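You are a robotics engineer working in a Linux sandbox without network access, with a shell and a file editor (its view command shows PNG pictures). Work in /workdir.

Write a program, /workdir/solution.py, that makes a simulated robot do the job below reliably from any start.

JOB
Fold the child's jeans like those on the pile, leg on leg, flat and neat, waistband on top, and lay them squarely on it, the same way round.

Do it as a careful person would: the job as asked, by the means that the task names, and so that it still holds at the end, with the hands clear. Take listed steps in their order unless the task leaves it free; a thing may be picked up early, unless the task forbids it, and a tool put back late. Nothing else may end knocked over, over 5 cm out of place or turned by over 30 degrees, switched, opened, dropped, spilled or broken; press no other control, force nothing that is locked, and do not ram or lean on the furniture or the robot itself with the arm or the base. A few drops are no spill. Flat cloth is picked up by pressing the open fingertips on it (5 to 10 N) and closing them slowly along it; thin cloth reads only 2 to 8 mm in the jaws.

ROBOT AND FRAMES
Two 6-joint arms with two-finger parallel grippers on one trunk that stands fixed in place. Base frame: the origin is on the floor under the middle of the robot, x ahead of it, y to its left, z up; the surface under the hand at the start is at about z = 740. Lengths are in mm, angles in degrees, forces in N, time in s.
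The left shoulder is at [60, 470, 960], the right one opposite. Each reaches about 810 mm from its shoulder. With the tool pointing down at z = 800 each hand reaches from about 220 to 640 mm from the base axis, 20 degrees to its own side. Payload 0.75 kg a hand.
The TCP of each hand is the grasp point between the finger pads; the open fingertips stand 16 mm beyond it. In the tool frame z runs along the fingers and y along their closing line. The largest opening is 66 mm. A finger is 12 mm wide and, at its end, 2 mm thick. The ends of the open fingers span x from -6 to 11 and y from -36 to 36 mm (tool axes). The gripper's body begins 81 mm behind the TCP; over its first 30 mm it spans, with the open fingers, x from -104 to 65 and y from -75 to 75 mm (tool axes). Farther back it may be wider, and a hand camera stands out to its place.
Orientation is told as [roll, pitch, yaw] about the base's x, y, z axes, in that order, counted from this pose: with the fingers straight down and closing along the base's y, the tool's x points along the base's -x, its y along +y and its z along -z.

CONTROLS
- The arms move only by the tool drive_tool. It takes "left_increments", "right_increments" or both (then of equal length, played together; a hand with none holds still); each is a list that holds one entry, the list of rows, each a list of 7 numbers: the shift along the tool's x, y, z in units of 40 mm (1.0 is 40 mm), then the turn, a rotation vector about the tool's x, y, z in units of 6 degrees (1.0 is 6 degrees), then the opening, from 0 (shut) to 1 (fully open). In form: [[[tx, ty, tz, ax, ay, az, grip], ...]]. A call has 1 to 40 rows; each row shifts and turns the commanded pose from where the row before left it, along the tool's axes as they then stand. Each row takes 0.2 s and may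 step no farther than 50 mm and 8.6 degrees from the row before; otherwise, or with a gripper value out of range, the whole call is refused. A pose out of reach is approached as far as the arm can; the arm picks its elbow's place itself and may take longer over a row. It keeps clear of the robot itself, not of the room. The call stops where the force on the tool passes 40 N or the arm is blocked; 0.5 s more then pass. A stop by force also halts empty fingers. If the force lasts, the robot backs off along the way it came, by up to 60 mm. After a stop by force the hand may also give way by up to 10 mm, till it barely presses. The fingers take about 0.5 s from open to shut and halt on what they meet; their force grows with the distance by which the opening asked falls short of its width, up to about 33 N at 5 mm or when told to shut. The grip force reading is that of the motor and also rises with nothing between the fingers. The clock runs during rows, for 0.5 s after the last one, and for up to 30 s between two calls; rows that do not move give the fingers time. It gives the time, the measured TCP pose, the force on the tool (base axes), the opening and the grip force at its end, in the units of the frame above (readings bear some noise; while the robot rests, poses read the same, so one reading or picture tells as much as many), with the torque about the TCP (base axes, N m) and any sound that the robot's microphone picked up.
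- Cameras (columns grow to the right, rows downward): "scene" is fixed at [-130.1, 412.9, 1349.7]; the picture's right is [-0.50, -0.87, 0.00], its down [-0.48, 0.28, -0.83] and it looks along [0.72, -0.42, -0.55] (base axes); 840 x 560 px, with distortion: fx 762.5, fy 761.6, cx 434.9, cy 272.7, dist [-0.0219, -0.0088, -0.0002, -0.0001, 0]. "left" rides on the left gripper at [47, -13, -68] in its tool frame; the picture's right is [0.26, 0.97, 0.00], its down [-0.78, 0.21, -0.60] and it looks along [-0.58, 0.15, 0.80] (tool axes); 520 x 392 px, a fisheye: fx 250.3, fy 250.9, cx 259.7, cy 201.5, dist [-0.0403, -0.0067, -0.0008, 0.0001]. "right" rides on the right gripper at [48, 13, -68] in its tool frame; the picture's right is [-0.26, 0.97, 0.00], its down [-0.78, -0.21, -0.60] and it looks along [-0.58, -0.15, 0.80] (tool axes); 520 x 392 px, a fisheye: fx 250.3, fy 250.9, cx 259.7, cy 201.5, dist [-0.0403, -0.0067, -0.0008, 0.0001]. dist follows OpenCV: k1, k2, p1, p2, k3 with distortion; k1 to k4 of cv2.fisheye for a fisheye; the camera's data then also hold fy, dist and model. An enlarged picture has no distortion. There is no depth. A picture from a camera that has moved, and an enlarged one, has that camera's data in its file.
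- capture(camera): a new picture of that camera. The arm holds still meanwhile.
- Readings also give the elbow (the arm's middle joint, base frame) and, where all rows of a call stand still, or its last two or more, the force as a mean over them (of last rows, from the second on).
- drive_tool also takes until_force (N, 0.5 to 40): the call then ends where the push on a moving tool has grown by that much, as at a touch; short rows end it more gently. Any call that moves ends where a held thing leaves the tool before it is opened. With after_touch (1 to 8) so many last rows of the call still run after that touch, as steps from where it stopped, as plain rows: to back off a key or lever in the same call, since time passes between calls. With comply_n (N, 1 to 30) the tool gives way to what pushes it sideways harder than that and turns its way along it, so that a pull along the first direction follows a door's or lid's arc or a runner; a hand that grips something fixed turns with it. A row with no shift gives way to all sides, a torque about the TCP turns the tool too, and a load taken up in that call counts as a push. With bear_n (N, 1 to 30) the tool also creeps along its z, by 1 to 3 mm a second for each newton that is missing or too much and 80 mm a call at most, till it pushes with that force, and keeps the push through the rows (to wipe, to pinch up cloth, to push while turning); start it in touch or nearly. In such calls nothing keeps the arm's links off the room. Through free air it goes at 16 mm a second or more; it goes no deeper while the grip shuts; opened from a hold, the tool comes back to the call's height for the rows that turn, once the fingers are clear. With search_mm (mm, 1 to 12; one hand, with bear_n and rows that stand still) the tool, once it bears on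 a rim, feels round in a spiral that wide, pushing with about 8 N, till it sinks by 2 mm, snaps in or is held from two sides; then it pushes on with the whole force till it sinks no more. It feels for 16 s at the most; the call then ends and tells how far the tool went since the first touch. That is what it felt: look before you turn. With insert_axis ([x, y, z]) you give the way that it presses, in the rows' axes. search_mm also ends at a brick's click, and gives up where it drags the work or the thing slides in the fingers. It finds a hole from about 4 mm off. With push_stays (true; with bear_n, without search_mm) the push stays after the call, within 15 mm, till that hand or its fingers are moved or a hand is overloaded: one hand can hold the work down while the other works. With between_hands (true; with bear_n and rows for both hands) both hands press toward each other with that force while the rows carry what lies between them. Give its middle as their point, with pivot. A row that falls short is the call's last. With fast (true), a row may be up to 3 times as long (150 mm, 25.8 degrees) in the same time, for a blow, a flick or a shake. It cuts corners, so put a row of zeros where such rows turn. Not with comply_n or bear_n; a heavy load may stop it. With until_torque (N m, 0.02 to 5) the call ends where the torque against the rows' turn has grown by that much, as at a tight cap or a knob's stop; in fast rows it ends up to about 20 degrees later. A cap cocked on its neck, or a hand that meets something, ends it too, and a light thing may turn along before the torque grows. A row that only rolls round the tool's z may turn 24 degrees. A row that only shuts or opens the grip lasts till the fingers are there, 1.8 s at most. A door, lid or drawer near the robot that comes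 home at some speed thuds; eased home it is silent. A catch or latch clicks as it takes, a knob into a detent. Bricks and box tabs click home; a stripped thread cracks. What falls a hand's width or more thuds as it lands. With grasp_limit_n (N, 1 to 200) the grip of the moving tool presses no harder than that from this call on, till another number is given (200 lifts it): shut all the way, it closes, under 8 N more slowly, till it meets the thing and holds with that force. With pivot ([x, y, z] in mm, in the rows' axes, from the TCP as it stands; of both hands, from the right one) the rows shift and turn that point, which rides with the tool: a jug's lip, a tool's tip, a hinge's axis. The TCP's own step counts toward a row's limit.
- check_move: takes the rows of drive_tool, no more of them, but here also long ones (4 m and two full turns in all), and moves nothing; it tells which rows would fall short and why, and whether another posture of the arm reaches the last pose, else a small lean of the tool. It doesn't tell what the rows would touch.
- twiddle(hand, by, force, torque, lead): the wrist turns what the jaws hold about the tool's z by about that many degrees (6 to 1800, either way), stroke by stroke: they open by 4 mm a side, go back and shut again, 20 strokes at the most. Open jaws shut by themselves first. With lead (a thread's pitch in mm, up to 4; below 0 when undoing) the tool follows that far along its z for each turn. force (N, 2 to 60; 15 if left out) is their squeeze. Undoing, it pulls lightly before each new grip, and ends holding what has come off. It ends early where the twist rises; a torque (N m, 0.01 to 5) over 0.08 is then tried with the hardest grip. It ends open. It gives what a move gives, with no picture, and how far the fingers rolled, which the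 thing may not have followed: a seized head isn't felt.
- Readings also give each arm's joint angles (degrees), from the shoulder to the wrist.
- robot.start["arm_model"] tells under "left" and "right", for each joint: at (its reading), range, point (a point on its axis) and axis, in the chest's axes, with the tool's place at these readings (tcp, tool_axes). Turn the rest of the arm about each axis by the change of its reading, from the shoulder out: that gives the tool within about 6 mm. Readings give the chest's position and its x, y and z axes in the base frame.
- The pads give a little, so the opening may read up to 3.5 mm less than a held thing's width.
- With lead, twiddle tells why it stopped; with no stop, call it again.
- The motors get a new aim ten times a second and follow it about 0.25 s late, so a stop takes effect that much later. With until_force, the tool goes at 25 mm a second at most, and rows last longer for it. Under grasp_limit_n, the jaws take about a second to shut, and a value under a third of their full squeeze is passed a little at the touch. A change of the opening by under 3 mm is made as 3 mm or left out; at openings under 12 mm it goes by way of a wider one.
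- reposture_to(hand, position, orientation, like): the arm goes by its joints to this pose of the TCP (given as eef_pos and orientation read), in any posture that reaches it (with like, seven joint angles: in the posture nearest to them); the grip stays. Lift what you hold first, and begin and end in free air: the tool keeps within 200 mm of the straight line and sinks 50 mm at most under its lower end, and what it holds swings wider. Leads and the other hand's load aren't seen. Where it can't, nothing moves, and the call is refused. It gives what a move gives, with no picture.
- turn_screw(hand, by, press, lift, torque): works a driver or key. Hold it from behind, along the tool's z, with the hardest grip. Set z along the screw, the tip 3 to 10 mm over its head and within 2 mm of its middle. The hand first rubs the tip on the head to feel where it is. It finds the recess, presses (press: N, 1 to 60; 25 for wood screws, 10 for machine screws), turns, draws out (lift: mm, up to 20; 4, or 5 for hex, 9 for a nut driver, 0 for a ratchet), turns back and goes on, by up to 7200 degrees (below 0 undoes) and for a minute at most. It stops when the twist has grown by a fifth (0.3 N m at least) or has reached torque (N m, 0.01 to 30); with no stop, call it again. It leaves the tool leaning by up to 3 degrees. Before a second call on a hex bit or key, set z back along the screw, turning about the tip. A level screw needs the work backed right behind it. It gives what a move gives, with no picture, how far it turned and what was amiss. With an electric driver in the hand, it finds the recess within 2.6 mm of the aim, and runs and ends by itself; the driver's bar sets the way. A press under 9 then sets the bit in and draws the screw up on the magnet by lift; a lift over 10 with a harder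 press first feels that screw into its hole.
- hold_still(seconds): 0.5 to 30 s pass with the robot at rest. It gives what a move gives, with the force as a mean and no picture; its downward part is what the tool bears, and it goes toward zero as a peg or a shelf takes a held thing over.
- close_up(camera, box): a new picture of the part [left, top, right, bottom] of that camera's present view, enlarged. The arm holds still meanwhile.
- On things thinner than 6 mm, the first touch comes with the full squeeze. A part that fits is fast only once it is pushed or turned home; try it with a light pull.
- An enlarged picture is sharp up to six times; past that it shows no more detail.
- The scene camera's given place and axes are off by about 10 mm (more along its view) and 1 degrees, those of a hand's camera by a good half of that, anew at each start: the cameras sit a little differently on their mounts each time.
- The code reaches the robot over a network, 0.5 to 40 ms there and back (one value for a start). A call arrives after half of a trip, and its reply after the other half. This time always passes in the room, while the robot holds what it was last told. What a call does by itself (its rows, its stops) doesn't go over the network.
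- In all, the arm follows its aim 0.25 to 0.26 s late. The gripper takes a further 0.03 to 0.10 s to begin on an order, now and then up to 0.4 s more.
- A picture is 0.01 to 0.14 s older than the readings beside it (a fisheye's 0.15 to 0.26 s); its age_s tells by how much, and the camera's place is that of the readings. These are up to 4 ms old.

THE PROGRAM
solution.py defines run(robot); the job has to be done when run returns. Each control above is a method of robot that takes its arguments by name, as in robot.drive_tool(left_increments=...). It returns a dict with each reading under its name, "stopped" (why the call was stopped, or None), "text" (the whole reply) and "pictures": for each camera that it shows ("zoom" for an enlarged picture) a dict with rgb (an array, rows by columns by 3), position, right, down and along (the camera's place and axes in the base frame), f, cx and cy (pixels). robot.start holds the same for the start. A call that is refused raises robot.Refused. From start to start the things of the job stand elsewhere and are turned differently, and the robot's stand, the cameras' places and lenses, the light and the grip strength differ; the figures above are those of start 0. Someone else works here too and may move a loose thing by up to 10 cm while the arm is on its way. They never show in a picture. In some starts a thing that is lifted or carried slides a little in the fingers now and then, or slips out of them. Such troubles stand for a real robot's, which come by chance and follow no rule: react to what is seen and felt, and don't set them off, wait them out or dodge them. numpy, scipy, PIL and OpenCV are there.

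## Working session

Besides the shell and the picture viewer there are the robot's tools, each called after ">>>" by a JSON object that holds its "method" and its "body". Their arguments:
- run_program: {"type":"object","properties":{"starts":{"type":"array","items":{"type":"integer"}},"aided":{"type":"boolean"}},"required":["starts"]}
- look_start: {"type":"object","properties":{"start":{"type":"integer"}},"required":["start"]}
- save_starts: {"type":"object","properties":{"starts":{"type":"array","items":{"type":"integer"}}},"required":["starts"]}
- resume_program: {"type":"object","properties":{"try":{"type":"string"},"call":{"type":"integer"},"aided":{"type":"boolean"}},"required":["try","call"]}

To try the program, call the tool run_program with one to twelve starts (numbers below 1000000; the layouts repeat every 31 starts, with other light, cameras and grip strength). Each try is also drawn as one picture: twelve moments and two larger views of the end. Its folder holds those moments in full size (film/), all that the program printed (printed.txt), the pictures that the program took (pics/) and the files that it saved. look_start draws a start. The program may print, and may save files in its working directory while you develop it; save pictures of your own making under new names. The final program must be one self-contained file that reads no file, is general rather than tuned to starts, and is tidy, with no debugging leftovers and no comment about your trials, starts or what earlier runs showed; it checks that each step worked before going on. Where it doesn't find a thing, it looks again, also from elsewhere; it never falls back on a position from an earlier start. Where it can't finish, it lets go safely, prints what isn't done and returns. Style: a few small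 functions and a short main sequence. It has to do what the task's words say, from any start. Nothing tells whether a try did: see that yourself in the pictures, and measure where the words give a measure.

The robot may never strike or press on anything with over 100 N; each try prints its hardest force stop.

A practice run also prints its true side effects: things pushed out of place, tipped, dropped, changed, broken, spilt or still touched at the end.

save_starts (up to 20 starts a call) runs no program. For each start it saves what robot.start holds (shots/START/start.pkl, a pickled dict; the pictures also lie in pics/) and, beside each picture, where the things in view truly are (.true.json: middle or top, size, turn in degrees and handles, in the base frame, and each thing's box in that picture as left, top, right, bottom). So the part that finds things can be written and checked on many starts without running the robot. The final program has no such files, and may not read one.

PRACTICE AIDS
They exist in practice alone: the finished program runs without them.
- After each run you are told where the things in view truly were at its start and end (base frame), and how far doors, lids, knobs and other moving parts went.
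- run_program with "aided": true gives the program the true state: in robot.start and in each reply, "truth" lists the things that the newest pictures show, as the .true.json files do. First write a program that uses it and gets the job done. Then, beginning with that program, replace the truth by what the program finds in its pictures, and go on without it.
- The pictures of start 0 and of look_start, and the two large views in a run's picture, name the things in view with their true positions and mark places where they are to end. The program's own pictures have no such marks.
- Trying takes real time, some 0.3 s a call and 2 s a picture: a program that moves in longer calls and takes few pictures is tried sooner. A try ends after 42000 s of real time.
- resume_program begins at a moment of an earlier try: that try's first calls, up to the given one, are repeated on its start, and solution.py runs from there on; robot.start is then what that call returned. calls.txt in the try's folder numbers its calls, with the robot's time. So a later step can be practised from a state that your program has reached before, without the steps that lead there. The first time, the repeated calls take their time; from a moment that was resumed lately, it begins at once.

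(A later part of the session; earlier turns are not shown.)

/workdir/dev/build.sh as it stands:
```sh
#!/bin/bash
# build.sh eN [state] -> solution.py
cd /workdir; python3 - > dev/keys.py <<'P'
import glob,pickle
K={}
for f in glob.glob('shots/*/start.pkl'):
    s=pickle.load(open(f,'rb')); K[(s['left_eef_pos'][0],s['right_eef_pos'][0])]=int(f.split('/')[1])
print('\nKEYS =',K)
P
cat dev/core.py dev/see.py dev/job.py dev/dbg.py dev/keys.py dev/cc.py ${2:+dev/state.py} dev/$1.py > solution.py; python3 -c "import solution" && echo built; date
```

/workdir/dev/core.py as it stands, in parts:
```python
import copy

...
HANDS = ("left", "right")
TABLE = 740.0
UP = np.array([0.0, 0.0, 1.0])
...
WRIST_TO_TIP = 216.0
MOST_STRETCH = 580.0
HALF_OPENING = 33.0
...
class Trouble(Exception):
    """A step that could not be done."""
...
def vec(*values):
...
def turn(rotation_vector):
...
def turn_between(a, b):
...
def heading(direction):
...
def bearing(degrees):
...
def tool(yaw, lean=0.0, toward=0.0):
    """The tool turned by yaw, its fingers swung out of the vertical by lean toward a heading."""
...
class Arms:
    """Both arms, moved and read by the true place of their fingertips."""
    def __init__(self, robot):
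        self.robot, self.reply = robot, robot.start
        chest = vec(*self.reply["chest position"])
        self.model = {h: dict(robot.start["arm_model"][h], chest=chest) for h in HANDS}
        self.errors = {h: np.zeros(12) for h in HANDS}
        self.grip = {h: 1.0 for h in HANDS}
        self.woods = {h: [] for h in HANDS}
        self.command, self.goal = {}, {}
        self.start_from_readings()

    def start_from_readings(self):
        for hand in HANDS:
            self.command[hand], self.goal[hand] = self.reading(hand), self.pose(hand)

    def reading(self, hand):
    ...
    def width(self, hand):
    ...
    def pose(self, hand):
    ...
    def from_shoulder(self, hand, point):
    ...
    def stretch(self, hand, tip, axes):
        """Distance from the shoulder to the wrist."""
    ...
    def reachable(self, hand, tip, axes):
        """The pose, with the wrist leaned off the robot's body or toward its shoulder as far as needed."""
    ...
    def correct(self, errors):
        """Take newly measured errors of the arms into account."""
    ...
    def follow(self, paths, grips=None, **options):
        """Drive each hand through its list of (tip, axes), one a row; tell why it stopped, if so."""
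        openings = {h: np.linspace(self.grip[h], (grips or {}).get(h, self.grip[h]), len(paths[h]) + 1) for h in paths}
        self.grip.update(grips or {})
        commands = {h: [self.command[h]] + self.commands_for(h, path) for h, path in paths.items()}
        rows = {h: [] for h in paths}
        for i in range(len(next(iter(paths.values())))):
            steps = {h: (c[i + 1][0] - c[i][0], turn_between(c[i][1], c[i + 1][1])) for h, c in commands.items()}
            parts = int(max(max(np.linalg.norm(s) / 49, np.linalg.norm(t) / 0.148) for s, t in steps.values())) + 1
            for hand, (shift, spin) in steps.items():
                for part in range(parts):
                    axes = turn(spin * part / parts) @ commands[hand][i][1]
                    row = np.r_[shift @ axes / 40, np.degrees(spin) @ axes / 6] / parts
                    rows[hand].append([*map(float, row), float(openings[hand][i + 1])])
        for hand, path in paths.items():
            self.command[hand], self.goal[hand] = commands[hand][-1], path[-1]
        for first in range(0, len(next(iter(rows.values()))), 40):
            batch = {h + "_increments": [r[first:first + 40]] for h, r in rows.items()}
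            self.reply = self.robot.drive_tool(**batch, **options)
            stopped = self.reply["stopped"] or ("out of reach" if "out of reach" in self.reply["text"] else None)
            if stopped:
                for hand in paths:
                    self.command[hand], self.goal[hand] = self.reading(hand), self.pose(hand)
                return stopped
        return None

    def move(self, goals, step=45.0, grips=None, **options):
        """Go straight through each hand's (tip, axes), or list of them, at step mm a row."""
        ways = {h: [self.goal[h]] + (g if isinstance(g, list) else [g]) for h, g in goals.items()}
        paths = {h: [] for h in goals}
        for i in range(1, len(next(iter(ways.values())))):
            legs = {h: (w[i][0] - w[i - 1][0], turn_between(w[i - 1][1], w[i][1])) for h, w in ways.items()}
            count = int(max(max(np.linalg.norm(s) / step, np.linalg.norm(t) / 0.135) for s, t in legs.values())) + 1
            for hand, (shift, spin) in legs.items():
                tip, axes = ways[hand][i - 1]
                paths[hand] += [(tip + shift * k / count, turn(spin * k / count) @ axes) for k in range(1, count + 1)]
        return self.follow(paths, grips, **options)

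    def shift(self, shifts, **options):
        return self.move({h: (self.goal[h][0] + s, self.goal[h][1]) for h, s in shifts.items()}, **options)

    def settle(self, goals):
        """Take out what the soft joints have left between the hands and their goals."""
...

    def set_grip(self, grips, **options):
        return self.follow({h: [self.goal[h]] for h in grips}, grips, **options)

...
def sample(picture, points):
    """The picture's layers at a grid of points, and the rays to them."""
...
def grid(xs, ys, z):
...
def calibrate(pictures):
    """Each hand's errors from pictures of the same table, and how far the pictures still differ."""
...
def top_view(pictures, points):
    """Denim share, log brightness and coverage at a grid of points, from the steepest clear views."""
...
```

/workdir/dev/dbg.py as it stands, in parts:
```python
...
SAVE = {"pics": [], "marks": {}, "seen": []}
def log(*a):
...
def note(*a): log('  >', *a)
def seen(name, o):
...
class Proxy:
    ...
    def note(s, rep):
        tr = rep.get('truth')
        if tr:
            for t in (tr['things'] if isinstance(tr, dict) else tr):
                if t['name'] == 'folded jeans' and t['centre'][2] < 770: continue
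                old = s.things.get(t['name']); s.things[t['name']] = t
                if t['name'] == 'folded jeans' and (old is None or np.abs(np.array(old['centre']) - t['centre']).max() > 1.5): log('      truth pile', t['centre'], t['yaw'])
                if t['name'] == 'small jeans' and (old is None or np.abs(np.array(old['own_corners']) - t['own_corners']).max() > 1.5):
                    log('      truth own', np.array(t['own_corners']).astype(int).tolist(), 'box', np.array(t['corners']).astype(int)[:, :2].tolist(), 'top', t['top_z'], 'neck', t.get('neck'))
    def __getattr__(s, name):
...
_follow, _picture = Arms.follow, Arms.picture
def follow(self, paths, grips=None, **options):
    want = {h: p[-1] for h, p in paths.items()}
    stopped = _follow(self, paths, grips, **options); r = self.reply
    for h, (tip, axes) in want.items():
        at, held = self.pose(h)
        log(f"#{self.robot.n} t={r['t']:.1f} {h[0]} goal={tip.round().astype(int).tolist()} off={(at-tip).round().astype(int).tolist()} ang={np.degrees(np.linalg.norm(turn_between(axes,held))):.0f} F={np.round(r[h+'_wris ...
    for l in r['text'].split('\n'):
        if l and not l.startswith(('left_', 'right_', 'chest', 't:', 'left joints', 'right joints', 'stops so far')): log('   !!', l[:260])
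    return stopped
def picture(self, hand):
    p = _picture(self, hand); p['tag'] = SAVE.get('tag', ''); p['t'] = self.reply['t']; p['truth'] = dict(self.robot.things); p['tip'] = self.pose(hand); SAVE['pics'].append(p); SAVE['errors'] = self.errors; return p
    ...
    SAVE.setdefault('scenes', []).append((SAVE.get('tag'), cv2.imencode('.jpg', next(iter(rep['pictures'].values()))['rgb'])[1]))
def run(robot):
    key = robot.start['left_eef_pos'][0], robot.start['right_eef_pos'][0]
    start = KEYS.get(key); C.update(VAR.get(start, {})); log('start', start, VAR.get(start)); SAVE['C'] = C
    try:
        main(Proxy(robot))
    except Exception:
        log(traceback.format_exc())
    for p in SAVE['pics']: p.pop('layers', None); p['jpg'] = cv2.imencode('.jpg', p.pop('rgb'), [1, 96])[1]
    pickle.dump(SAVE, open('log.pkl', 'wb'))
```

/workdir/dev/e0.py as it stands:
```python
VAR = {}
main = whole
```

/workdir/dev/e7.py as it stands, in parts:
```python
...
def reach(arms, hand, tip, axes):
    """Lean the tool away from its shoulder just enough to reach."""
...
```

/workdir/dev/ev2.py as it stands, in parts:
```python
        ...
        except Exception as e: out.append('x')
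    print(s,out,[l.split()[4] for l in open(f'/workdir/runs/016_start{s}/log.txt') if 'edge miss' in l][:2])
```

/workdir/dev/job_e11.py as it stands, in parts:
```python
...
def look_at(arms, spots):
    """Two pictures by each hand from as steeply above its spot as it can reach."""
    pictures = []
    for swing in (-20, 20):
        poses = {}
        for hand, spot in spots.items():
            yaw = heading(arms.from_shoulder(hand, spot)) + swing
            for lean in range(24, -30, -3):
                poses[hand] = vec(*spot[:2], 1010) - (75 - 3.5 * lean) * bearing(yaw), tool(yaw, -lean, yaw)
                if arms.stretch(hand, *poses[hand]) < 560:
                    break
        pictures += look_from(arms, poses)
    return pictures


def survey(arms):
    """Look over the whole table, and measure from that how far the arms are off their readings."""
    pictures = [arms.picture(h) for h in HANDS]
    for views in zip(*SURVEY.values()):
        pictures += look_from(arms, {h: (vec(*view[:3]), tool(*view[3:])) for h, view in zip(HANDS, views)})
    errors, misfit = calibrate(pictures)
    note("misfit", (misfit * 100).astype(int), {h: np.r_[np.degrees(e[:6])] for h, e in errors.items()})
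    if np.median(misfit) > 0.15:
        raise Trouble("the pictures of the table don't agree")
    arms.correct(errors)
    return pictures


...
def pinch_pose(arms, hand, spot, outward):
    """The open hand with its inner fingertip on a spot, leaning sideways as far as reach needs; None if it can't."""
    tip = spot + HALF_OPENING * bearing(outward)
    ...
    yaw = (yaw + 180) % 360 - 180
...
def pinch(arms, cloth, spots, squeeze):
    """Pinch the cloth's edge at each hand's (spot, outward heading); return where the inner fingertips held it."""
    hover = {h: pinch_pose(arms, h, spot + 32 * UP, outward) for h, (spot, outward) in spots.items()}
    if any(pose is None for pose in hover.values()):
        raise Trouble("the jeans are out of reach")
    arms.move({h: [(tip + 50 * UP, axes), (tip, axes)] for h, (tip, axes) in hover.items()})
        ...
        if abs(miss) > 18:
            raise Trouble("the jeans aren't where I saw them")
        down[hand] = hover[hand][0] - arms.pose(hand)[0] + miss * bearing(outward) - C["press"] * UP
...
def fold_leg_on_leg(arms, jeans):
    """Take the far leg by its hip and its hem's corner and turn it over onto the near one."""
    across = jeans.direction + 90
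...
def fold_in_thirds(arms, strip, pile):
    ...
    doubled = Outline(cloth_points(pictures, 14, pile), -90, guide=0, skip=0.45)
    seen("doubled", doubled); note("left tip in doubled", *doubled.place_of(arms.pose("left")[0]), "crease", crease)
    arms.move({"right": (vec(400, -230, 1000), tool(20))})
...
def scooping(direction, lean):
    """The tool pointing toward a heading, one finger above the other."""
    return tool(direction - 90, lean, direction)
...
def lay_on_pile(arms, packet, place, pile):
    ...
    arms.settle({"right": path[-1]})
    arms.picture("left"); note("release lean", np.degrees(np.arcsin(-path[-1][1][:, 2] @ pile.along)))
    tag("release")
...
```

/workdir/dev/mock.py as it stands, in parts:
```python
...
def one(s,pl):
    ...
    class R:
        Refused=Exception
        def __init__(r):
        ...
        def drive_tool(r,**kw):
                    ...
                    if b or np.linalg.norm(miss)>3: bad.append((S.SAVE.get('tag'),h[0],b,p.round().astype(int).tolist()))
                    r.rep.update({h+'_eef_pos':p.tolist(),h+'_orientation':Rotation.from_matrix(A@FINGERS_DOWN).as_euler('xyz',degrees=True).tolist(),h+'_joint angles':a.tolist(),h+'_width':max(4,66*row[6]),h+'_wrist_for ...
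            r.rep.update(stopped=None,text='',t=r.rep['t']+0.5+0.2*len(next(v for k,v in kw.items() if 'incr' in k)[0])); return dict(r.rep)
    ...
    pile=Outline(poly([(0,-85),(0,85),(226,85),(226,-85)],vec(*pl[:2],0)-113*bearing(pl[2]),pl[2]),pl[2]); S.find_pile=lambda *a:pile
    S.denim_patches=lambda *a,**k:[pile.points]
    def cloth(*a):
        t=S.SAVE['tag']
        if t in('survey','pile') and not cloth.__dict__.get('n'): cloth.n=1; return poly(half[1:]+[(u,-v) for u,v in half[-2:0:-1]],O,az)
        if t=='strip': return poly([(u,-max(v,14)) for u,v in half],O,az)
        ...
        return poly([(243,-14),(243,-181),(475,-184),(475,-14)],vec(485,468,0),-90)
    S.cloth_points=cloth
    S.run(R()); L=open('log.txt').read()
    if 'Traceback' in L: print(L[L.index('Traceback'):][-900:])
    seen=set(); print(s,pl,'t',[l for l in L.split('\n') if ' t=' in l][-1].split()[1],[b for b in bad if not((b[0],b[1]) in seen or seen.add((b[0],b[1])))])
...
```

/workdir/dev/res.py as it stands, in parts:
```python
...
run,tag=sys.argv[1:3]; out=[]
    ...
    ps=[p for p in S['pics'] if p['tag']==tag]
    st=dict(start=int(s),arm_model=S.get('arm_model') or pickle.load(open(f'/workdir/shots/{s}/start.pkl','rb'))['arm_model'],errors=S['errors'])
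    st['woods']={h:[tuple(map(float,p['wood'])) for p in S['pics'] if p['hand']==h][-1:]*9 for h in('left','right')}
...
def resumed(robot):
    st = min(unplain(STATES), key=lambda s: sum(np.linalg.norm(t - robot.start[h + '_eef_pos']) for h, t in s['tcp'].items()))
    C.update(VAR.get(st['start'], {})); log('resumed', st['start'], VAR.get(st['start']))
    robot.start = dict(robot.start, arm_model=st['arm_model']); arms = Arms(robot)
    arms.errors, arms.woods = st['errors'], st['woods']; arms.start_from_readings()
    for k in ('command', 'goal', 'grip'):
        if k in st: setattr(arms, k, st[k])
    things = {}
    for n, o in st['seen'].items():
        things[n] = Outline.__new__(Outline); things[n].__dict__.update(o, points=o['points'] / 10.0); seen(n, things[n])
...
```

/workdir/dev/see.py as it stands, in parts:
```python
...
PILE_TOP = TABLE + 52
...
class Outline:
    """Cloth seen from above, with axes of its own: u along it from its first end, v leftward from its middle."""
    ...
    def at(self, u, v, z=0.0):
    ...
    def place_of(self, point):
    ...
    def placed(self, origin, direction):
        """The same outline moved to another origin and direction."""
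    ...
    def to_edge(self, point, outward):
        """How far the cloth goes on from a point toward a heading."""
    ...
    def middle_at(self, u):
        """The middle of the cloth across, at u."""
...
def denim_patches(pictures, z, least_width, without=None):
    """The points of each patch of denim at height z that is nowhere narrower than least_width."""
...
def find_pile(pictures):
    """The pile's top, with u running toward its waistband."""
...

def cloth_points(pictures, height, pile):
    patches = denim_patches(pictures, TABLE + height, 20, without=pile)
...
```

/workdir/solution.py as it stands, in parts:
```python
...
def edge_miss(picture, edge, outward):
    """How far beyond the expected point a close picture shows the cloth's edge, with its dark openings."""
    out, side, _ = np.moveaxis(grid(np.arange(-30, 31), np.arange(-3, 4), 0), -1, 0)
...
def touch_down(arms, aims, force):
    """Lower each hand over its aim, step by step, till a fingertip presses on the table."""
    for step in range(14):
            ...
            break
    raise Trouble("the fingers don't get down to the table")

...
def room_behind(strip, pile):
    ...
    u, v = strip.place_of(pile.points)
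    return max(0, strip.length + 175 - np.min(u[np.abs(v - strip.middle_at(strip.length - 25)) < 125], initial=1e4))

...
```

```bash
cd /workdir/dev; cp job.py job_e13.py; cp core.py core_e13.py; cp see.py see_e13.py
python3 - <<'P'
s=open('core.py').read()
old=s[s.index('            stopped = self.reply["stopped"] or'):s.index('    def move(self')]
new='''            if self.reply["stopped"] or "out of reach" in self.reply["text"]:
                for hand in paths:
                    self.command[hand], self.goal[hand] = self.reading(hand), self.pose(hand)
            if self.reply["stopped"]:
                raise Trouble(f"a move was stopped ({self.reply['stopped']})")

'''
s=s.replace(old,new).replace('one a row; tell why it stopped, if so."""','one a row."""')
s=s.replace('        return self.follow(paths, grips, **options)','        self.follow(paths, grips, **options)').replace('        return self.move(','        self.move(').replace('        return self.follow({h: [self.goal','        self.follow({h: [self.goal')
s=s.replace('''    def set_grip(self''','''    def go_home(self):
        """Back to the starting postures, which also makes the commanded poses known again after a stop."""
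        for hand in HANDS:
            start = [self.robot.start[hand + name] for name in ("_eef_pos", "_orientation", "_joint angles")]
            self.reply = self.robot.reposture_to(hand=hand, position=start[0], orientation=start[1], like=start[2])
            self.command[hand], self.goal[hand] = self.home[hand], self.pose(hand)

    def set_grip(self''').replace('''        self.command, self.goal = {}, {}
        self.start_from_readings()

    def start_from_readings(self):
        for hand in HANDS:
            self.command[hand], self.goal[hand] = self.reading(hand), self.pose(hand)
''','''        self.home = {h: self.reading(h) for h in HANDS}
        self.command, self.goal = dict(self.home), {h: self.pose(h) for h in HANDS}
''')
open('core.py','w').write(s)
s=open('see.py').read()
s=s[:s.index('def cloth_points')]+'''def find_wall(pictures):
    """The y of the dark gap between the table and the wall on its left."""
    ys = np.arange(600, 760, 2.0)
    _, light, covered = top_view(pictures, grid(np.arange(280, 560, 5), ys, TABLE))
    return ys[np.argmin(np.median(np.where(covered, light, np.inf), axis=0))]


def find_jeans(pictures, pile, direction):
    """The jeans on the table, however far they are folded, with u running about toward a heading."""
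    def points_at(height):
        patches = denim_patches(pictures, TABLE + height, 20, without=pile)
        if not patches:
            raise Trouble("I don't see the jeans")
        return max(patches, key=len)

    rough = Outline(points_at(12), direction)
    if rough.width > 1.5 * pile.width:
        return Outline(points_at(6), rough.direction)
    if rough.length > 1.5 * pile.length:
        return Outline(rough.points, rough.direction, guide=0, skip=0.4)
    return Outline(points_at(22), rough.direction)


def legs_apart(jeans):
    """Whether the outline is whole at its first end and split in two toward its last."""
    u, v = jeans.place_of(jeans.points)
    return jeans.width > 280 and np.mean(u[np.abs(v) < 15]) < 0.3 * jeans.length
'''
open('see.py','w').write(s)
P
cat > job.py <<'P'


# ---------------------------------------------------------------- looking

# Fingertip place, yaw and lean of the views from which the cameras are checked against each other.
SURVEY = {"left": [(400, 330, 1020, 0, -25), (380, 200, 1020, 0, -30), (340, 300, 900, -50, 0),
                   (500, 400, 900, -90, 0), (540, 250, 870, 60, 0), (520, 330, 850, 0, 15)],
          "right": [(400, -385, 1030, 0, -25), (320, -120, 975, 0, -15), (330, -150, 900, 50, 0),
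                    (480, -230, 900, 90, 0), (470, -120, 900, -60, 0), (540, -150, 870, 0, 20)]}


def look_from(arms, poses):
    arms.move({h: [pose, pose] for h, pose in poses.items()})
    return [arms.picture(h) for h in poses]


def look_at(arms, spots):
    """Two pictures by each hand from as steeply above its spot as it can reach."""
    pictures = []
    for swing in (-20, 20):
        poses = {}
        for hand, spot in spots.items():
            yaw = heading(arms.from_shoulder(hand, spot)) + swing
            for lean in range(24, -30, -3):
                poses[hand] = vec(*spot[:2], 1010) - (75 - 3.5 * lean) * bearing(yaw), tool(yaw, -lean, yaw)
                if arms.stretch(hand, *poses[hand]) < 560:
                    break
        pictures += look_from(arms, poses)
    return pictures


def survey(arms):
    """Look over the whole table and measure how far the arms are off their readings; find pile, jeans and wall."""
    tag("survey")  # dev
    pictures = [arms.picture(h) for h in HANDS]
    for views in zip(*SURVEY.values()):
        pictures += look_from(arms, {h: (vec(*view[:3]), tool(*view[3:])) for h, view in zip(HANDS, views)})
    errors, misfit = calibrate(pictures)
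    note("misfit", (misfit * 100).astype(int), {h: np.r_[np.degrees(e[:6])] for h, e in errors.items()})  # dev
    if np.median(misfit) > 0.15:
        raise Trouble("the pictures of the table don't agree")
    arms.correct(errors)
    over_pile = pictures.pop(3)
    pile = look_at_pile(arms, find_pile([over_pile]))
    return pile, find_jeans(pictures, pile, -90), find_wall(pictures)


def look_at_pile(arms, guess):
    tag("pile")  # dev
    pile = find_pile(look_at(arms, {"right": guess.at(guess.length / 2, 0)}))
    seen("pile", pile)  # dev
    return pile


def look_at_jeans(arms, guess, pile):
    """Look at the jeans where they ought to lie, and again where they do if that is elsewhere."""
    for _ in range(3):
        middle = guess.at(guess.length / 2, 0)
        if guess.length > 1.5 * pile.length:
            spots = {"left": guess.at(0.2 * guess.length, 0), "right": guess.at(0.8 * guess.length, 0)}
        else:
            spots = {"right": middle}
            arms.move({"left": (vec(400, max(middle[1], 0) + 250, 970), tool(-90))})
        guess = find_jeans(look_at(arms, spots), pile, guess.direction)
        seen("jeans", guess)  # dev
        if np.linalg.norm(guess.at(guess.length / 2, 0) - middle) < 70:
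            return guess
    raise Trouble("the jeans don't stay where I look for them")


# ---------------------------------------------------------------- gripping

SCOOP_LEAN = 59
HIP_U, HIP_DEPTH, CORNER_DEPTH = 85, 25, 29
WAIST_DEPTH, HEM_DEPTH, PACKET_DEPTH = 14, 14, 36


def edge_miss(picture, edge, outward):
    """How far beyond the expected point a close picture shows the cloth's edge, with its dark openings."""
    out, side, _ = np.moveaxis(grid(np.arange(-30, 31), np.arange(-3, 4), 0), -1, 0)
    points = edge + out[..., None] * bearing(outward) + side[..., None] * bearing(outward + 90)
    denim, light, _ = sample(picture, points)[0].mean(axis=1).T
    miss = np.sum((denim > 0.5) | (light < np.log(0.22 * picture["wood"][0]))) - 30.5
    note("edge miss", miss); SAVE["marks"].setdefault(SAVE["tag"], []).extend([edge, edge + miss * bearing(outward)])  # dev
    if abs(miss) > 27:
        raise Trouble("the jeans aren't where I saw them")
    return miss


def touch_down(arms, aims, force):
    """Lower each hand over its aim, step by step, till a fingertip presses on the table."""
    for step in range(14):
        shifts = {}
        for hand, aim in aims.items():
            (tip, axes), missing = arms.pose(hand), force - arms.reply[hand + "_wrist_force"][2]
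            height = tip[2] - HALF_OPENING * abs(axes[2, 1]) - TABLE
            if step < 2:
                shifts[hand] = (aim - tip) * [1, 1, 0] + ((16, 5)[step] - height) * UP
            elif height > 12 or missing > 0:
                shifts[hand] = -max(height - 5, 1.2 + 0.5 * missing) * UP
        if not shifts:
            return
        arms.shift(shifts, step=12)
    raise Trouble("the fingers don't get down to the table")


def check_hold(arms, hands, least=1.0):
    if any(arms.width(hand) < least for hand in hands):
        raise Trouble("the cloth isn't in the fingers")


def pinch_pose(arms, hand, spot, outward):
    """The open hand with its inner fingertip on a spot, leaning sideways as far as reach needs; None if it can't."""
    tip = spot + HALF_OPENING * bearing(outward)
    yaw = outward - 90 * np.sign(arms.from_shoulder(hand, tip) @ bearing(outward - 90))
    for lean in range(0, 43):
        if arms.stretch(hand, tip, tool(yaw, lean, yaw)) < MOST_STRETCH:
            return tip, tool(yaw, lean, yaw)
    return None


def pinch(arms, cloth, spots):
    """Pinch the cloth's edge at each hand's (spot, outward heading); return where the inner fingertips held it."""
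    hover = {h: pinch_pose(arms, h, spot + 32 * UP, outward) for h, (spot, outward) in spots.items()}
    if None in hover.values():
        raise Trouble("the jeans are out of reach")
    arms.move({h: [(tip + 50 * UP, axes), (tip, axes), (tip, axes)] for h, (tip, axes) in hover.items()})
    aims = {}
    for hand, (spot, outward) in spots.items():
        edge = spot + cloth.to_edge(spot, outward) * bearing(outward) + 6 * UP
        aims[hand] = hover[hand][0] + edge_miss(arms.picture(hand), edge, outward) * bearing(outward)
    touch_down(arms, aims, 8)
    held = {h: arms.pose(h)[0] - HALF_OPENING * bearing(outward) for h, (_, outward) in spots.items()}
    paths = {h: [(arms.goal[h][0] - inward * bearing(outward), arms.goal[h][1]) for inward in np.linspace(12, 45, 11)]
             for h, (_, outward) in spots.items()}
    arms.follow(paths, {h: 0.0 for h in spots}, grasp_limit_n=25)
    [arms.picture(h) for h in spots]  # dev
    check_hold(arms, spots)
    return held


def scooping(hand, direction, lean):
    """The tool pointing toward a heading, one finger above the other."""
    return tool(direction + (90 if hand == "left" else -90), lean, direction)


def scoop_heading(hand, edge, inward, wall):
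    """The heading nearest to inward that keeps the hand off the robot's body and the wrist off the wall."""
    for direction in inward + np.arange(0, 50, 2) * (-1 if hand == "left" else 1):
        axes = scooping(hand, direction, SCOOP_LEAN)
        wrist, camera = edge - WRIST_TO_TIP * axes[:, 2], edge + axes @ vec(65, 0, -100)
        if min(wrist[0] - 55, camera[0]) > 190 and wrist[1] < wall - 25:
            return direction
    raise Trouble("there is no room for the hand at the end of the jeans")


def scoop(arms, hand, cloth, wall, depth, thickness):
    """Slide the lower finger so far under the hand's own end of the cloth and shut; return the (u, v) held."""
    u, outward = (25, cloth.direction + 180) if hand == "left" else (cloth.length - 25, cloth.direction)
    inside = cloth.at(u, cloth.middle_at(u)) - 35 * bearing(outward)
    edge = inside + cloth.to_edge(inside, outward) * bearing(outward)
    direction = scoop_heading(hand, edge, outward + 180, wall)
    axes, ahead = scooping(hand, direction, SCOOP_LEAN), bearing(direction)
    above = HALF_OPENING * axes[:, 1] * np.sign(axes[2, 1])
    ready = edge - 14 * ahead + above + 22 * UP
    approach = [(ready + 90 * UP, scooping(hand, direction, 35)), (ready + 40 * UP, axes), (ready, axes), (ready, axes)]
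    arms.move({hand: approach})
    beside = edge + 22 * bearing(outward + (-90 if hand == "left" else 90)) + 2 * UP
    miss = edge_miss(arms.picture(hand), beside, direction + 180)
    touch_down(arms, {hand: edge - (miss + 8) * ahead + above}, 6)
    arms.picture(hand)  # dev
    tip, gap = arms.goal[hand][0], (edge + above - arms.pose(hand)[0]) @ ahead - miss + 8
    arms.move({hand: [(tip + gap * ahead + UP, axes), (tip + (gap + depth) * ahead + 4 * UP, axes)]}, step=7)
    arms.picture(hand)  # dev
    arms.set_grip({hand: 0.0}, grasp_limit_n=33)
    arms.picture(hand); note(hand, "scooped", *cloth.place_of(arms.pose(hand)[0] + miss * ahead), "swerve", direction - outward - 180, "w", arms.width(hand))  # dev
    if arms.width(hand) < thickness:
        arms.set_grip({hand: 1.0})
        arms.move({hand: approach[::-1]}, step=15)
        raise Trouble("the fingers didn't get round all the layers")
    return cloth.place_of(arms.pose(hand)[0] + miss * ahead)


def let_go(arms, hands):
    arms.set_grip({h: 1.0 for h in hands})
    arms.move({h: arms.reachable(h, arms.goal[h][0] + 90 * UP, arms.goal[h][1]) for h in hands}, step=30)


def back_off(arms):
    """Set down whatever is held, let go and bring both hands back up."""
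    tag("back off")  # dev
    for hand in HANDS:
        if arms.grip[hand] < 1:
            with suppress(Trouble):
                arms.shift({hand: (TABLE + 25 - arms.pose(hand)[0][2]) * UP}, step=15, until_force=15)
    with suppress(Trouble):
        let_go(arms, HANDS)
    arms.go_home()


# ---------------------------------------------------------------- folding

HEM_ROOM = 165
LANE_Y, WAIST_Y = 375, 470
CREASE, WAIST_GAP, WAIST_IN = 26, 2, -3
HIP_END, CORNER_END = (-4, 7), (2, -6)


def fold_leg_on_leg(arms, jeans):
    """Take the far leg by its hip and its hem's corner and turn it over onto the near one."""
    across = jeans.direction + 90
    hip = jeans.at(HIP_U, jeans.to_edge(jeans.at(HIP_U, 0), across) - HIP_DEPTH)
    corner = jeans.at(*jeans.place_of(jeans.points[np.argmax(jeans.points @ bearing(across - 45))]))
    corner -= CORNER_DEPTH * bearing(across - 45)
    spots, slants = {}, {}
    for hand, spot, choices in (("left", hip, range(18, 70, 5)), ("right", corner, range(-45, -75, -5))):
        slants[hand] = next((s for s in choices if pinch_pose(arms, hand, spot + 32 * UP, across + s)), choices[0])
        spots[hand] = spot, across + slants[hand]
    tag("pinch1")  # dev
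    held = pinch(arms, jeans, spots)
    tag("fold1")  # dev
    paths = {h: [] for h in HANDS}
    for hand in HANDS:
        (u, v), axes = jeans.place_of(held[hand]), arms.goal[hand][1]
        note(hand, "held", u, v, "slant", slants[hand], "lean", np.degrees(np.arccos(-axes[2, 2])))  # dev
        for share in np.arange(1, 17) / 16:
            side, rise = np.cos(np.pi * share), np.sin(np.pi * share)
            if hand == "left":
                tip = jeans.at(u + 8 * rise + HIP_END[0] * share, v * side + HIP_END[1] * share, 0.92 * v * rise + 6 + 19 * share ** 2)
            else:
                height = np.interp(side, [-1, -0.45, 0, 0.55, 0.9, 1], [20, 70, 120, 100, 45, 6])
                tip = jeans.at(u - 8 * rise + CORNER_END[0] * share, v * side + CORNER_END[1] * share, height)
            swing = -2 * slants[hand] * np.clip((share - 0.15) / 0.65, 0, 1)
            paths[hand].append(arms.reachable(hand, tip, turn(np.radians(swing) * UP) @ axes))
    arms.follow(paths)
    arms.settle({h: path[-1] for h, path in paths.items()})
    [arms.picture(h) for h in HANDS]  # dev
    let_go(arms, HANDS)
    tag("strip")  # dev
    return jeans.placed(jeans.at(0, -jeans.width / 4), jeans.direction)


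def yaw_of(axes):
    return heading(-axes[:, 0])


def turn_over(arms, hand, cloth, end, height):
    """Carry the end that a hand holds in an arc to a point, mirroring the tool's yaw as the cloth turns; let go."""
    start, axes = arms.goal[hand]
    swing = turn_between(axes, tool(2 * (cloth.direction + 90) - yaw_of(axes)))
    path = []
    for share in np.linspace(0, 1, int(np.linalg.norm(end - start) / 21))[1:]:
        tip = start + (end - start) * (1 - np.cos(np.pi * share)) / 2 + height * np.sin(np.pi * share) * UP
        path.append(arms.reachable(hand, tip, turn(swing * min(1, 1.3 * share)) @ axes))
    arms.follow({hand: path})
    arms.settle({hand: path[-1]})
    arms.picture(hand)  # dev
    check_hold(arms, [hand])
    let_go(arms, [hand])


def take_waist(arms, strip, pile, wall):
    """Take the waist and draw the strip till a hand fits behind its other end; return the strip and the (u, v) held."""
    tag("waist")  # dev
    place = scoop(arms, "left", strip, wall, WAIST_DEPTH, 3.2)
    (tip, axes), taken_at = arms.goal["left"], arms.pose("left")[0]
    u, v = strip.place_of(pile.points)
    room = np.min(u[np.abs(v - strip.middle_at(strip.length - 25)) < 90], initial=np.inf) - strip.length
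    draw = min(max(HEM_ROOM - room, 10), wall - 65 - tip[1])
    upright = tool(yaw_of(axes))
    arms.move({"left": [(tip + 4 * UP, upright), (tip + 4 * UP - draw * strip.along, upright)]}, step=20)
    check_hold(arms, ["left"])
    note("room", room, "draw", draw)  # dev
    return strip.placed(strip.origin + arms.pose("left")[0] - taken_at - 3 * strip.along, strip.direction), place


def fold_hems(arms, strip, waist, pile, wall):
    """Take the hems too, stretch the strip out in front of the robot and fold them over the knees."""
    tag("hem")  # dev
    u, v = scoop(arms, "right", strip, wall, HEM_DEPTH, 3.0)
    tag("fold2")  # dev
    lane = strip.placed(vec(np.clip(strip.at(0.55 * strip.length, 0)[0], 360, 395), LANE_Y, 0), -90)
    square = turn(np.radians(lane.direction - strip.direction) * UP)
    tip, raised = arms.goal["right"][0], tool(yaw_of(arms.goal["right"][1]), 25, strip.direction + 180)
    arms.move({"left": [arms.goal["left"], (lane.at(*waist, 30), square @ arms.goal["left"][1])],
               "right": [(tip + 65 * UP - 10 * strip.along, raised), (lane.at(u - 20, v, 95), square @ raised)]}, step=25)
    check_hold(arms, HANDS)
    crease = 2 * pile.length + CREASE
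    turn_over(arms, "right", lane, lane.at(2 * crease - u, v, 26), 55)
    return lane


def fold_waist(arms, strip, waist, pile):
    """Draw the doubled strip clear of the pile and lay its waistband on the fold of the hems."""
    tag("doubled")  # dev
    (u, v), (tip, axes) = waist, arms.goal["left"]
    pull = strip.at(u, v) - strip.at(1.2 * pile.length, -10)
    pull *= max(WAIST_Y - u - tip[1], 0) / pull[1]
    arms.move({"left": (tip + pull, axes)}, step=20)
    pictures = look_at(arms, {"right": strip.at(2 * pile.length - 55, 0) + pull})
    doubled = find_jeans(pictures, pile, strip.direction)
    seen("doubled", doubled); note("left tip in doubled", *doubled.place_of(arms.pose("left")[0]), "held", u, v)  # dev
    arms.move({"right": (vec(400, -230, 1000), tool(20))})
    tag("fold3")  # dev
    end = doubled.at(doubled.length - u - WAIST_GAP, v + (strip.width - doubled.width) / 2 + WAIST_IN, 38)
    turn_over(arms, "left", doubled, end, 135)
    tag("packet")  # dev
    return pile.placed(doubled.at(doubled.length - pile.length, 0), doubled.direction)


def fold_in_thirds(arms, strip, pile, wall):
    """Fold the hems over the knees, unless that is done, and the waist over both."""
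    strip, waist = take_waist(arms, strip, pile, wall)
    if strip.length > 2.45 * pile.length:
        strip = fold_hems(arms, strip, waist, pile, wall)
    return fold_waist(arms, strip, waist, pile)


# ---------------------------------------------------------------- laying it on the pile

TOUCH, LAY_SHORT, LAY_LEAN = 6, 0, 45


def lift_packet(arms, packet, pile, wall):
    """Take the packet by its waistband end and let it hang from the hand; return the (u, v) held."""
    tag("scoop")  # dev
    u, v = scoop(arms, "right", packet, wall, PACKET_DEPTH, 10)
    tag("carry")  # dev
    tip, inward = arms.pose("right")[0], packet.direction + 180
    way = [(tip + 50 * UP + 20 * packet.along, scooping("right", inward, 50)),
           (tip + 140 * UP + 80 * packet.along, scooping("right", inward, 30)),
           (tip * [1, 1, 0] + 170 * packet.along + (PILE_TOP + u + 30) * UP, scooping("right", inward + 30, 0)),
           (pile.at((pile.length - packet.length) / 2 + TOUCH, v, PILE_TOP - TABLE + u + 30), scooping("right", pile.direction + 180, 0))]
    arms.move({"right": [arms.reachable("right", *pose) for pose in way], "left": [(vec(400, 60, 960), tool(-65, 5, -80))] * 4}, step=28)
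    arms.picture("left"); arms.picture("right")  # dev
    check_hold(arms, ["right"], 8)
    return u, v


def lay_on_pile(arms, packet, pile, wall):
    """Set the hanging packet's lower end on the pile's near edge and lay it down along the pile."""
    u, v = lift_packet(arms, packet, pile, wall)
    tag("lay")  # dev
    top, near, back = PILE_TOP - TABLE, (pile.length - packet.length) / 2, pile.direction + 180
    path = [arms.reachable("right", pile.at(near + TOUCH + (u - LAY_SHORT - TOUCH) * np.sin(angle), v, top + 28 + (u - 38) * np.cos(angle)),
                           scooping("right", back, LAY_LEAN * angle / (np.pi / 2))) for angle in np.linspace(0, np.pi / 2, 15)]
    arms.move({"right": path[0]}, step=20)
    arms.picture("left")  # dev
    arms.follow({"right": path[1:]})
    arms.settle({"right": path[-1]})
    arms.picture("left"); note("release lean", np.degrees(np.arcsin(-path[-1][1][:, 2] @ pile.along))); tag("release")  # dev
    arms.shift({"right": 10 * UP}, step=4, grips={"right": 0.6})
    tip = arms.goal["right"][0]
    arms.move({"right": [arms.reachable("right", tip + 45 * pile.along + 30 * UP, scooping("right", back, 25)),
                         arms.reachable("right", tip + 65 * pile.along + 100 * UP, scooping("right", back, 10))]}, step=15)
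    arms.set_grip({"right": 1.0})


def check_pile(arms, pile):
    """Look whether the jeans lie squarely on the pile."""
    tag("end")  # dev
    patches = denim_patches(look_at(arms, {"right": pile.at(pile.length / 2, 0)}), PILE_TOP + 22, 100)
    u, v = pile.place_of(min(patches, key=lambda patch: patch[:, 1].mean()))
    over = max(-np.percentile(u, 1), np.percentile(u, 99) - pile.length, np.percentile(np.abs(v), 98) - pile.width / 2)
    seen("end", Outline(min(patches, key=lambda patch: patch[:, 1].mean()), pile.direction)); note("over", over); tag("side"); arms.picture("left")  # dev
    if over > 25:
        print(f"Not done: the jeans stand {over:.0f} mm over the pile's edge")


# ---------------------------------------------------------------- the job

def next_step(arms, jeans, pile, wall):
    """Do what the jeans' shape calls for; return where they ought to lie then, or None once on the pile."""
    if legs_apart(jeans):
        return fold_leg_on_leg(arms, jeans)
    if jeans.width > 1.3 * pile.width:
        raise Trouble("the jeans lie neither open nor leg on leg")
    if jeans.length > 1.5 * pile.length:
        return fold_in_thirds(arms, jeans, pile, wall)
    pile = look_at_pile(arms, pile)
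    lay_on_pile(arms, jeans, pile, wall)
    check_pile(arms, pile)
    return None


def run(robot):
    arms, jeans = Arms(robot), None
    for _ in range(ATTEMPTS):
        try:
            if jeans is None:
                pile, jeans, wall = survey(arms)
                seen("jeans", jeans); note("wall", wall); SAVE["wall"] = wall  # dev
            else:
                jeans = look_at_jeans(arms, jeans, pile)
            while (jeans := next_step(arms, jeans, pile, wall)) is not None:
                jeans = look_at_jeans(arms, jeans, pile)
            return
        except (Trouble, robot.Refused) as trouble:
            print("Trouble:", trouble)
            note("TROUBLE", trouble)  # dev
            back_off(arms)
    print("Not done: the jeans aren't folded and on the pile")


ATTEMPTS = 2
P
sed -i 's/^import copy$/import copy\nfrom contextlib import suppress/' core.py
python3 - <<'P'
s=open('dbg.py').read()
s=s.replace("'stops so far'))","'stops so far', 'hardest press'))")
s=s.replace("    stopped = _follow(self, paths, grips, **options); r = self.reply\n","    try: _follow(self, paths, grips, **options)\n    finally: report(self, want)\ndef report(self, want):\n    r = self.reply\n").replace("    return stopped\n","")
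s=s.replace("def run(robot):","main = run\ndef run(robot):").replace("C.update(VAR.get(start, {}))","globals().update(VAR.get(start, {}))").replace("; SAVE['C'] = C","")
s=s.replace("log('      truth own', np.array(t['own_corners']).astype(int).tolist(), 'box', np.array(t['corners']).astype(int)[:, :2].tolist(), 'top', t['top_z'], 'neck', t.get('neck'))","log('      truth own', np.array(t['own_corners']).astype(int).tolist(), 'box', np.array(t['corners']).astype(int)[:, :2].tolist(), 'top', t['top_z'], 'neck', t.get('neck'))")
open('dbg.py','w').write(s)
s=open('build.sh').read().replace('dev/cc.py ','')
open('build.sh','w').write(s)
open('e0.py','w').write('VAR = {}\n')
s=open('res.py').read().replace("C.update(VAR.get(st['start'], {}))","globals().update(VAR.get(st['start'], {}))").replace("; arms.start_from_readings()","; arms.goal = {h: arms.pose(h) for h in HANDS}").replace("errors=S['errors'])","errors=S['errors'],wall=S.get('wall',648))").replace("    things = {}\n","    things = {'wall': st['wall']}\n")
open('res.py','w').write(s)
s=open('mock.py').read()
s=s.replace("    S.denim_patches=lambda *a,**k:[pile.points]\n","    S.find_wall=lambda p:688 if s in(8,21) else 648\n")
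s=s.replace("if t in('survey','pile') and not cloth.__dict__.get('n'): cloth.n=1; return","if t in('end',): return pile.points\n        if t in('survey','pile'): return")
s=s.replace("S.cloth_points=cloth","S.denim_patches=lambda *a,**k:[cloth()]").replace("max(4,66*row[6])","max(13,66*row[6])").replace("Refused=Exception","Refused=KeyboardInterrupt")
s=s.replace("    if 'Traceback' in L:","    print([l.strip() for l in L.split('\\n') if 'TROUBLE' in l or 'scooped' in l or 'room' in l or 'release' in l and 'lean' in l])\n    if 'Traceback' in L:")
open('mock.py','w').write(s)
P
./build.sh e0; python3 mock.py
```

```text
built
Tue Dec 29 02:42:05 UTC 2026
['> left scooped 31.9 1.8 swerve -36.0 w 13', '> room 85.1 draw 79.9', '> right scooped 604.8 -29.3 swerve 0.0 w 13', '> right scooped 169.4 -3.0 swerve 0.0 w 13', '> release lean 30.0']
20 (458, -351, 12) t t=123.1 [('pinch1', 'r', ['J2=68'], [696, -164, 759])]
['> left scooped 34.8 6.5 swerve -28.0 w 13', '> room inf draw 10', '> right scooped 606.7 -41.4 swerve 18.0 w 13', '> right scooped 169.4 -2.9 swerve 0.0 w 13', '> release lean 36.1']
27 (440, -350, 7) t t=122.5 []
['> left scooped 39.3 24.8 swerve 0.0 w 13', '> room 172.1 draw 10', '> right scooped 604.8 -29.3 swerve 0.0 w 13', '> right scooped 169.4 -2.9 swerve 0.0 w 13', '> release lean 8.5']
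11 (557, -367, -10) t t=119.1 []
['> left scooped 39.3 24.7 swerve -0.0 w 13', '> room 85.6 draw 79.4', '> right scooped 604.8 -29.3 swerve 0.0 w 13', '> right scooped 169.4 -2.9 swerve 0.0 w 13', '> release lean 45.0']
0 (424, -385, 0) t t=121.3 []
['> left scooped 39.3 24.8 swerve 0.0 w 13', '> room inf draw 10', '> right scooped 604.8 -29.4 swerve 0.0 w 13', '> right scooped 169.4 -3.0 swerve 0.0 w 13', '> release lean 3.2']
1 (611, -384, -25) t t=119.3 []
['> left scooped 29.3 -1.4 swerve -42.0 w 13', '> room 108.7 draw 56.3', '> right scooped 604.8 -29.3 swerve 0.0 w 13', '> right scooped 169.4 -2.9 swerve 0.0 w 13', '> release lean 34.0']
4 (432, -312, 27) t t=123.5 []
['> left scooped 34.1 5.3 swerve -30.0 w 13', '> room 65.8 draw 99.2', '> right scooped 604.8 -29.4 swerve 0.0 w 13', '> right scooped 169.4 -3.0 swerve 0.0 w 13', '> release lean 45.0']
8 (351, -308, 12) t t=122.9 []
['> left scooped 39.3 24.8 swerve 0.0 w 13', '> room -8.4 draw 173.4', '> right scooped 604.8 -29.3 swerve 0.0 w 13', '> right scooped 169.5 -2.9 swerve 0.0 w 13', '> release lean 45.0']
9 (400, -358, -20) t t=121.9 []
['> left scooped 36.0 8.8 swerve -24.0 w 13', '> room inf draw 10', '> right scooped 607.7 -43.9 swerve 22.0 w 13', '> right scooped 169.4 -2.9 swerve 0.0 w 13', '> release lean 28.4']
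12 (478, -403, 22) t t=123.7 []
['> left scooped 36.5 10.1 swerve -22.0 w 13', '> room 81.0 draw 84.0', '> right scooped 604.8 -29.3 swerve 0.0 w 13', '> right scooped 169.4 -2.9 swerve 0.0 w 13', '> release lean 33.2']
14 (496, -405, -28) t t=121.7 [('pinch1', 'r', ['J2=68'], [705, -187, 759])]
['> left scooped 39.3 24.8 swerve 0.0 w 13', '> room 46.3 draw 118.7', '> right scooped 604.8 -29.3 swerve 0.0 w 13', '> right scooped 169.4 -2.9 swerve 0.0 w 13', '> release lean 8.5']
15 (557, -367, -10) t t=121.1 [('pinch1', 'l', ['J2=68'], [727, 345, 759])]
['> left scooped 39.3 24.8 swerve 0.0 w 13', '> room 20.1 draw 144.9', '> right scooped 605.7 -37.4 swerve 12.0 w 13', '> right scooped 169.4 -2.9 swerve 0.0 w 13', '> release lean 45.0']
26 (378, -348, 16) t t=123.5 []
['> left scooped 39.3 24.8 swerve 0.0 w 13', '> room 90.8 draw 74.2', '> right scooped 604.8 -29.3 swerve 0.0 w 13', '> right scooped 169.4 -3.0 swerve 0.0 w 13', '> release lean 45.0']
29 (377, -412, -1) t t=121.7 []
['> left scooped 39.3 24.8 swerve -0.0 w 13', '> room 99.7 draw 65.3', '> right scooped 604.8 -29.3 swerve 0.0 w 13', '> right scooped 169.4 -2.9 swerve 0.0 w 13', '> release lean 34.3']
30 (455, -378, 28) t t=122.3 []
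['> left scooped 33.4 4.1 swerve -32.0 w 13', '> room 127.9 draw 37.1', '> right scooped 604.8 -29.3 swerve 0.0 w 13', '> right scooped 169.5 -3.0 swerve 0.0 w 13', '> release lean 45.0']
21 (365, -355, 7) t t=122.3 []
```

```bash
cd /workdir/dev; python3 - <<'P'
s=open('job.py').read()
s=s.replace("bearing(outward + (-90 if hand == \"left\" else 90)) + 2 * UP","nearer + 2 * UP")
s=s.replace("""    above = HALF_OPENING * axes[:, 1] * np.sign(axes[2, 1])
""","""    nearer = -cloth.across
    edge -= (depth + 25) * (ahead @ nearer) * nearer
    above = HALF_OPENING * axes[:, 1] * np.sign(axes[2, 1])
""")
s=s.replace("strip.middle_at(strip.length - 25)) < 90]","strip.middle_at(strip.length - 25)) < 125]")
s=s[:s.index('def run(robot):')]+'''def run(robot):
    arms, jeans = Arms(robot), None
    for _ in range(ROUNDS):
        try:
            if jeans is None:
                pile, jeans, wall = survey(arms)
                seen("jeans", jeans); note("wall", wall); SAVE["wall"] = wall  # dev
            else:
                jeans = look_at_jeans(arms, jeans, pile)
            jeans = next_step(arms, jeans, pile, wall)
            if jeans is None:
                return
        except (Trouble, robot.Refused) as trouble:
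            print("Trouble:", trouble)
            note("TROUBLE", trouble)  # dev
            back_off(arms)
    print("Not done: the jeans aren't folded and on the pile")


ROUNDS = 4
'''
open('job.py','w').write(s)
P
./build.sh e0; python3 mock.py | head -8
```

```text
built
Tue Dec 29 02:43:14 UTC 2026
['> left scooped 31.9 24.7 swerve -36.0 w 13', '> room 80.4 draw 84.6', '> right scooped 604.8 -29.3 swerve 0.0 w 13', '> right scooped 169.4 -3.0 swerve 0.0 w 13', '> release lean 30.0']
20 (458, -351, 12) t t=123.5 [('pinch1', 'r', ['J2=68'], [696, -164, 759])]
['> left scooped 34.8 24.8 swerve -28.0 w 13', '> room 100.1 draw 64.9', '> right scooped 606.0 -29.3 swerve 14.0 w 13', '> right scooped 169.4 -2.9 swerve 0.0 w 13', '> release lean 36.1']
27 (440, -350, 7) t t=123.3 []
['> left scooped 39.3 24.8 swerve 0.0 w 13', '> room 22.7 draw 142.3', '> right scooped 604.8 -29.3 swerve 0.0 w 13', '> right scooped 169.4 -2.9 swerve 0.0 w 13', '> release lean 8.5']
11 (557, -367, -10) t t=121.5 []
['> left scooped 39.3 24.7 swerve -0.0 w 13', '> room 85.6 draw 79.4', '> right scooped 604.8 -29.3 swerve 0.0 w 13', '> right scooped 169.4 -2.9 swerve 0.0 w 13', '> release lean 45.0']
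0 (424, -385, 0) t t=121.3 []
```

>>> {"method": "run_program", "body": {"starts": [0,8,12,20], "aided": true}}

```text
start 0: the program ran to its end; ended at 144 s after 122 calls; force stops 0; side effects: none; picture: runs/020_start0/film.png
truly, at the start (base frame, mm): small jeans middle [449.0, 107.0, 744.0], its own corners (two of the hem, then the upper outer ends) [[270.0, -217.0, 749.0], [645.0, -207.0, 749.0], [568.0, 435.0, 748.0], [317.0, 428.0, 751.0]], the middle of its top edge [440.0, 432.0, 742.0], 100% lying open; folded jeans middle [424.0, -385.0, 779.0], turned -90.0 degrees; folded jeans middle [421.0, -388.0, 753.0], turned -93.0 degrees
truly, at the end (base frame, mm): small jeans middle [443.0, -387.0, 806.0], its own corners (two of the hem, then the upper outer ends) [[407.0, -444.0, 815.0], [403.0, -441.0, 802.0], [545.0, -414.0, 822.0], [531.0, -415.0, 836.0]], the middle of its top edge [541.0, -299.0, 814.0], 23% lying open; folded jeans middle [424.0, -385.0, 779.0], turned -90.0 degrees; folded jeans middle [421.0, -388.0, 753.0], turned -93.0 degrees; soap bar middle [762.0, -510.0, 754.0], turned -88.0 degrees

start 8: the program ran to its end; ended at 140 s after 121 calls; force stops 0; side effects: none; picture: runs/020_start8/film.png
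truly, at the start (base frame, mm): small jeans middle [400.0, 178.0, 744.0], its own corners (two of the hem, then the upper outer ends) [[253.0, -162.0, 749.0], [626.0, -116.0, 749.0], [487.0, 516.0, 748.0], [238.0, 484.0, 751.0]], the middle of its top edge [361.0, 501.0, 742.0], 100% lying open; folded jeans middle [351.0, -308.0, 779.0], turned -78.0 degrees; pitcher middle [703.0, 560.0, 825.0], turned -99.0 degrees; folded jeans middle [343.0, -316.0, 753.0], turned -81.0 degrees
truly, at the end (base frame, mm): small jeans middle [361.0, -317.0, 806.0], its own corners (two of the hem, then the upper outer ends) [[344.0, -386.0, 816.0], [330.0, -379.0, 802.0], [470.0, -309.0, 823.0], [455.0, -319.0, 838.0]], the middle of its top edge [437.0, -206.0, 814.0], 24% lying open; folded jeans middle [351.0, -308.0, 779.0], turned -78.0 degrees; folded jeans middle [343.0, -316.0, 753.0], turned -81.0 degrees

start 12: the program ran to its end; ended at 145 s after 121 calls; force stops 0; side effects: none; picture: runs/020_start12/film.png
truly, at the start (base frame, mm): small jeans middle [408.0, 134.0, 744.0], its own corners (two of the hem, then the upper outer ends) [[180.0, -159.0, 749.0], [553.0, -207.0, 749.0], [576.0, 439.0, 748.0], [327.0, 471.0, 751.0]], the middle of its top edge [449.0, 456.0, 742.0], 100% lying open; folded jeans middle [478.0, -403.0, 779.0], turned -68.0 degrees; folded jeans middle [473.0, -412.0, 753.0], turned -71.0 degrees
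truly, at the end (base frame, mm): small jeans middle [489.0, -402.0, 806.0], its own corners (two of the hem, then the upper outer ends) [[497.0, -487.0, 817.0], [487.0, -481.0, 803.0], [592.0, -372.0, 824.0], [581.0, -386.0, 835.0]], the middle of its top edge [539.0, -279.0, 816.0], 25% lying open; folded jeans middle [478.0, -403.0, 779.0], turned -68.0 degrees; folded jeans middle [473.0, -412.0, 753.0], turned -71.0 degrees; soap bar middle [762.0, -510.0, 754.0], turned -88.0 degrees

start 20: the program ran to its end; ended at 147 s after 125 calls; force stops 0; side effects: none; picture: runs/020_start20/film.png
truly, at the start (base frame, mm): small jeans middle [489.0, 148.0, 744.0], its own corners (two of the hem, then the upper outer ends) [[332.0, -187.0, 749.0], [706.0, -153.0, 749.0], [586.0, 483.0, 748.0], [336.0, 459.0, 751.0]], the middle of its top edge [459.0, 472.0, 742.0], 100% lying open; folded jeans middle [458.0, -351.0, 779.0], turned -78.0 degrees
truly, at the end (base frame, mm): small jeans middle [465.0, -360.0, 806.0], its own corners (two of the hem, then the upper outer ends) [[461.0, -393.0, 813.0], [444.0, -427.0, 803.0], [582.0, -346.0, 829.0], [569.0, -347.0, 841.0]], the middle of its top edge [544.0, -237.0, 806.0], 25% lying open; folded jeans middle [458.0, -351.0, 779.0], turned -78.0 degrees; folded jeans middle [450.0, -360.0, 753.0], turned -80.0 degrees; soap bar middle [812.0, -460.0, 754.0], turned -88.0 degrees
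```

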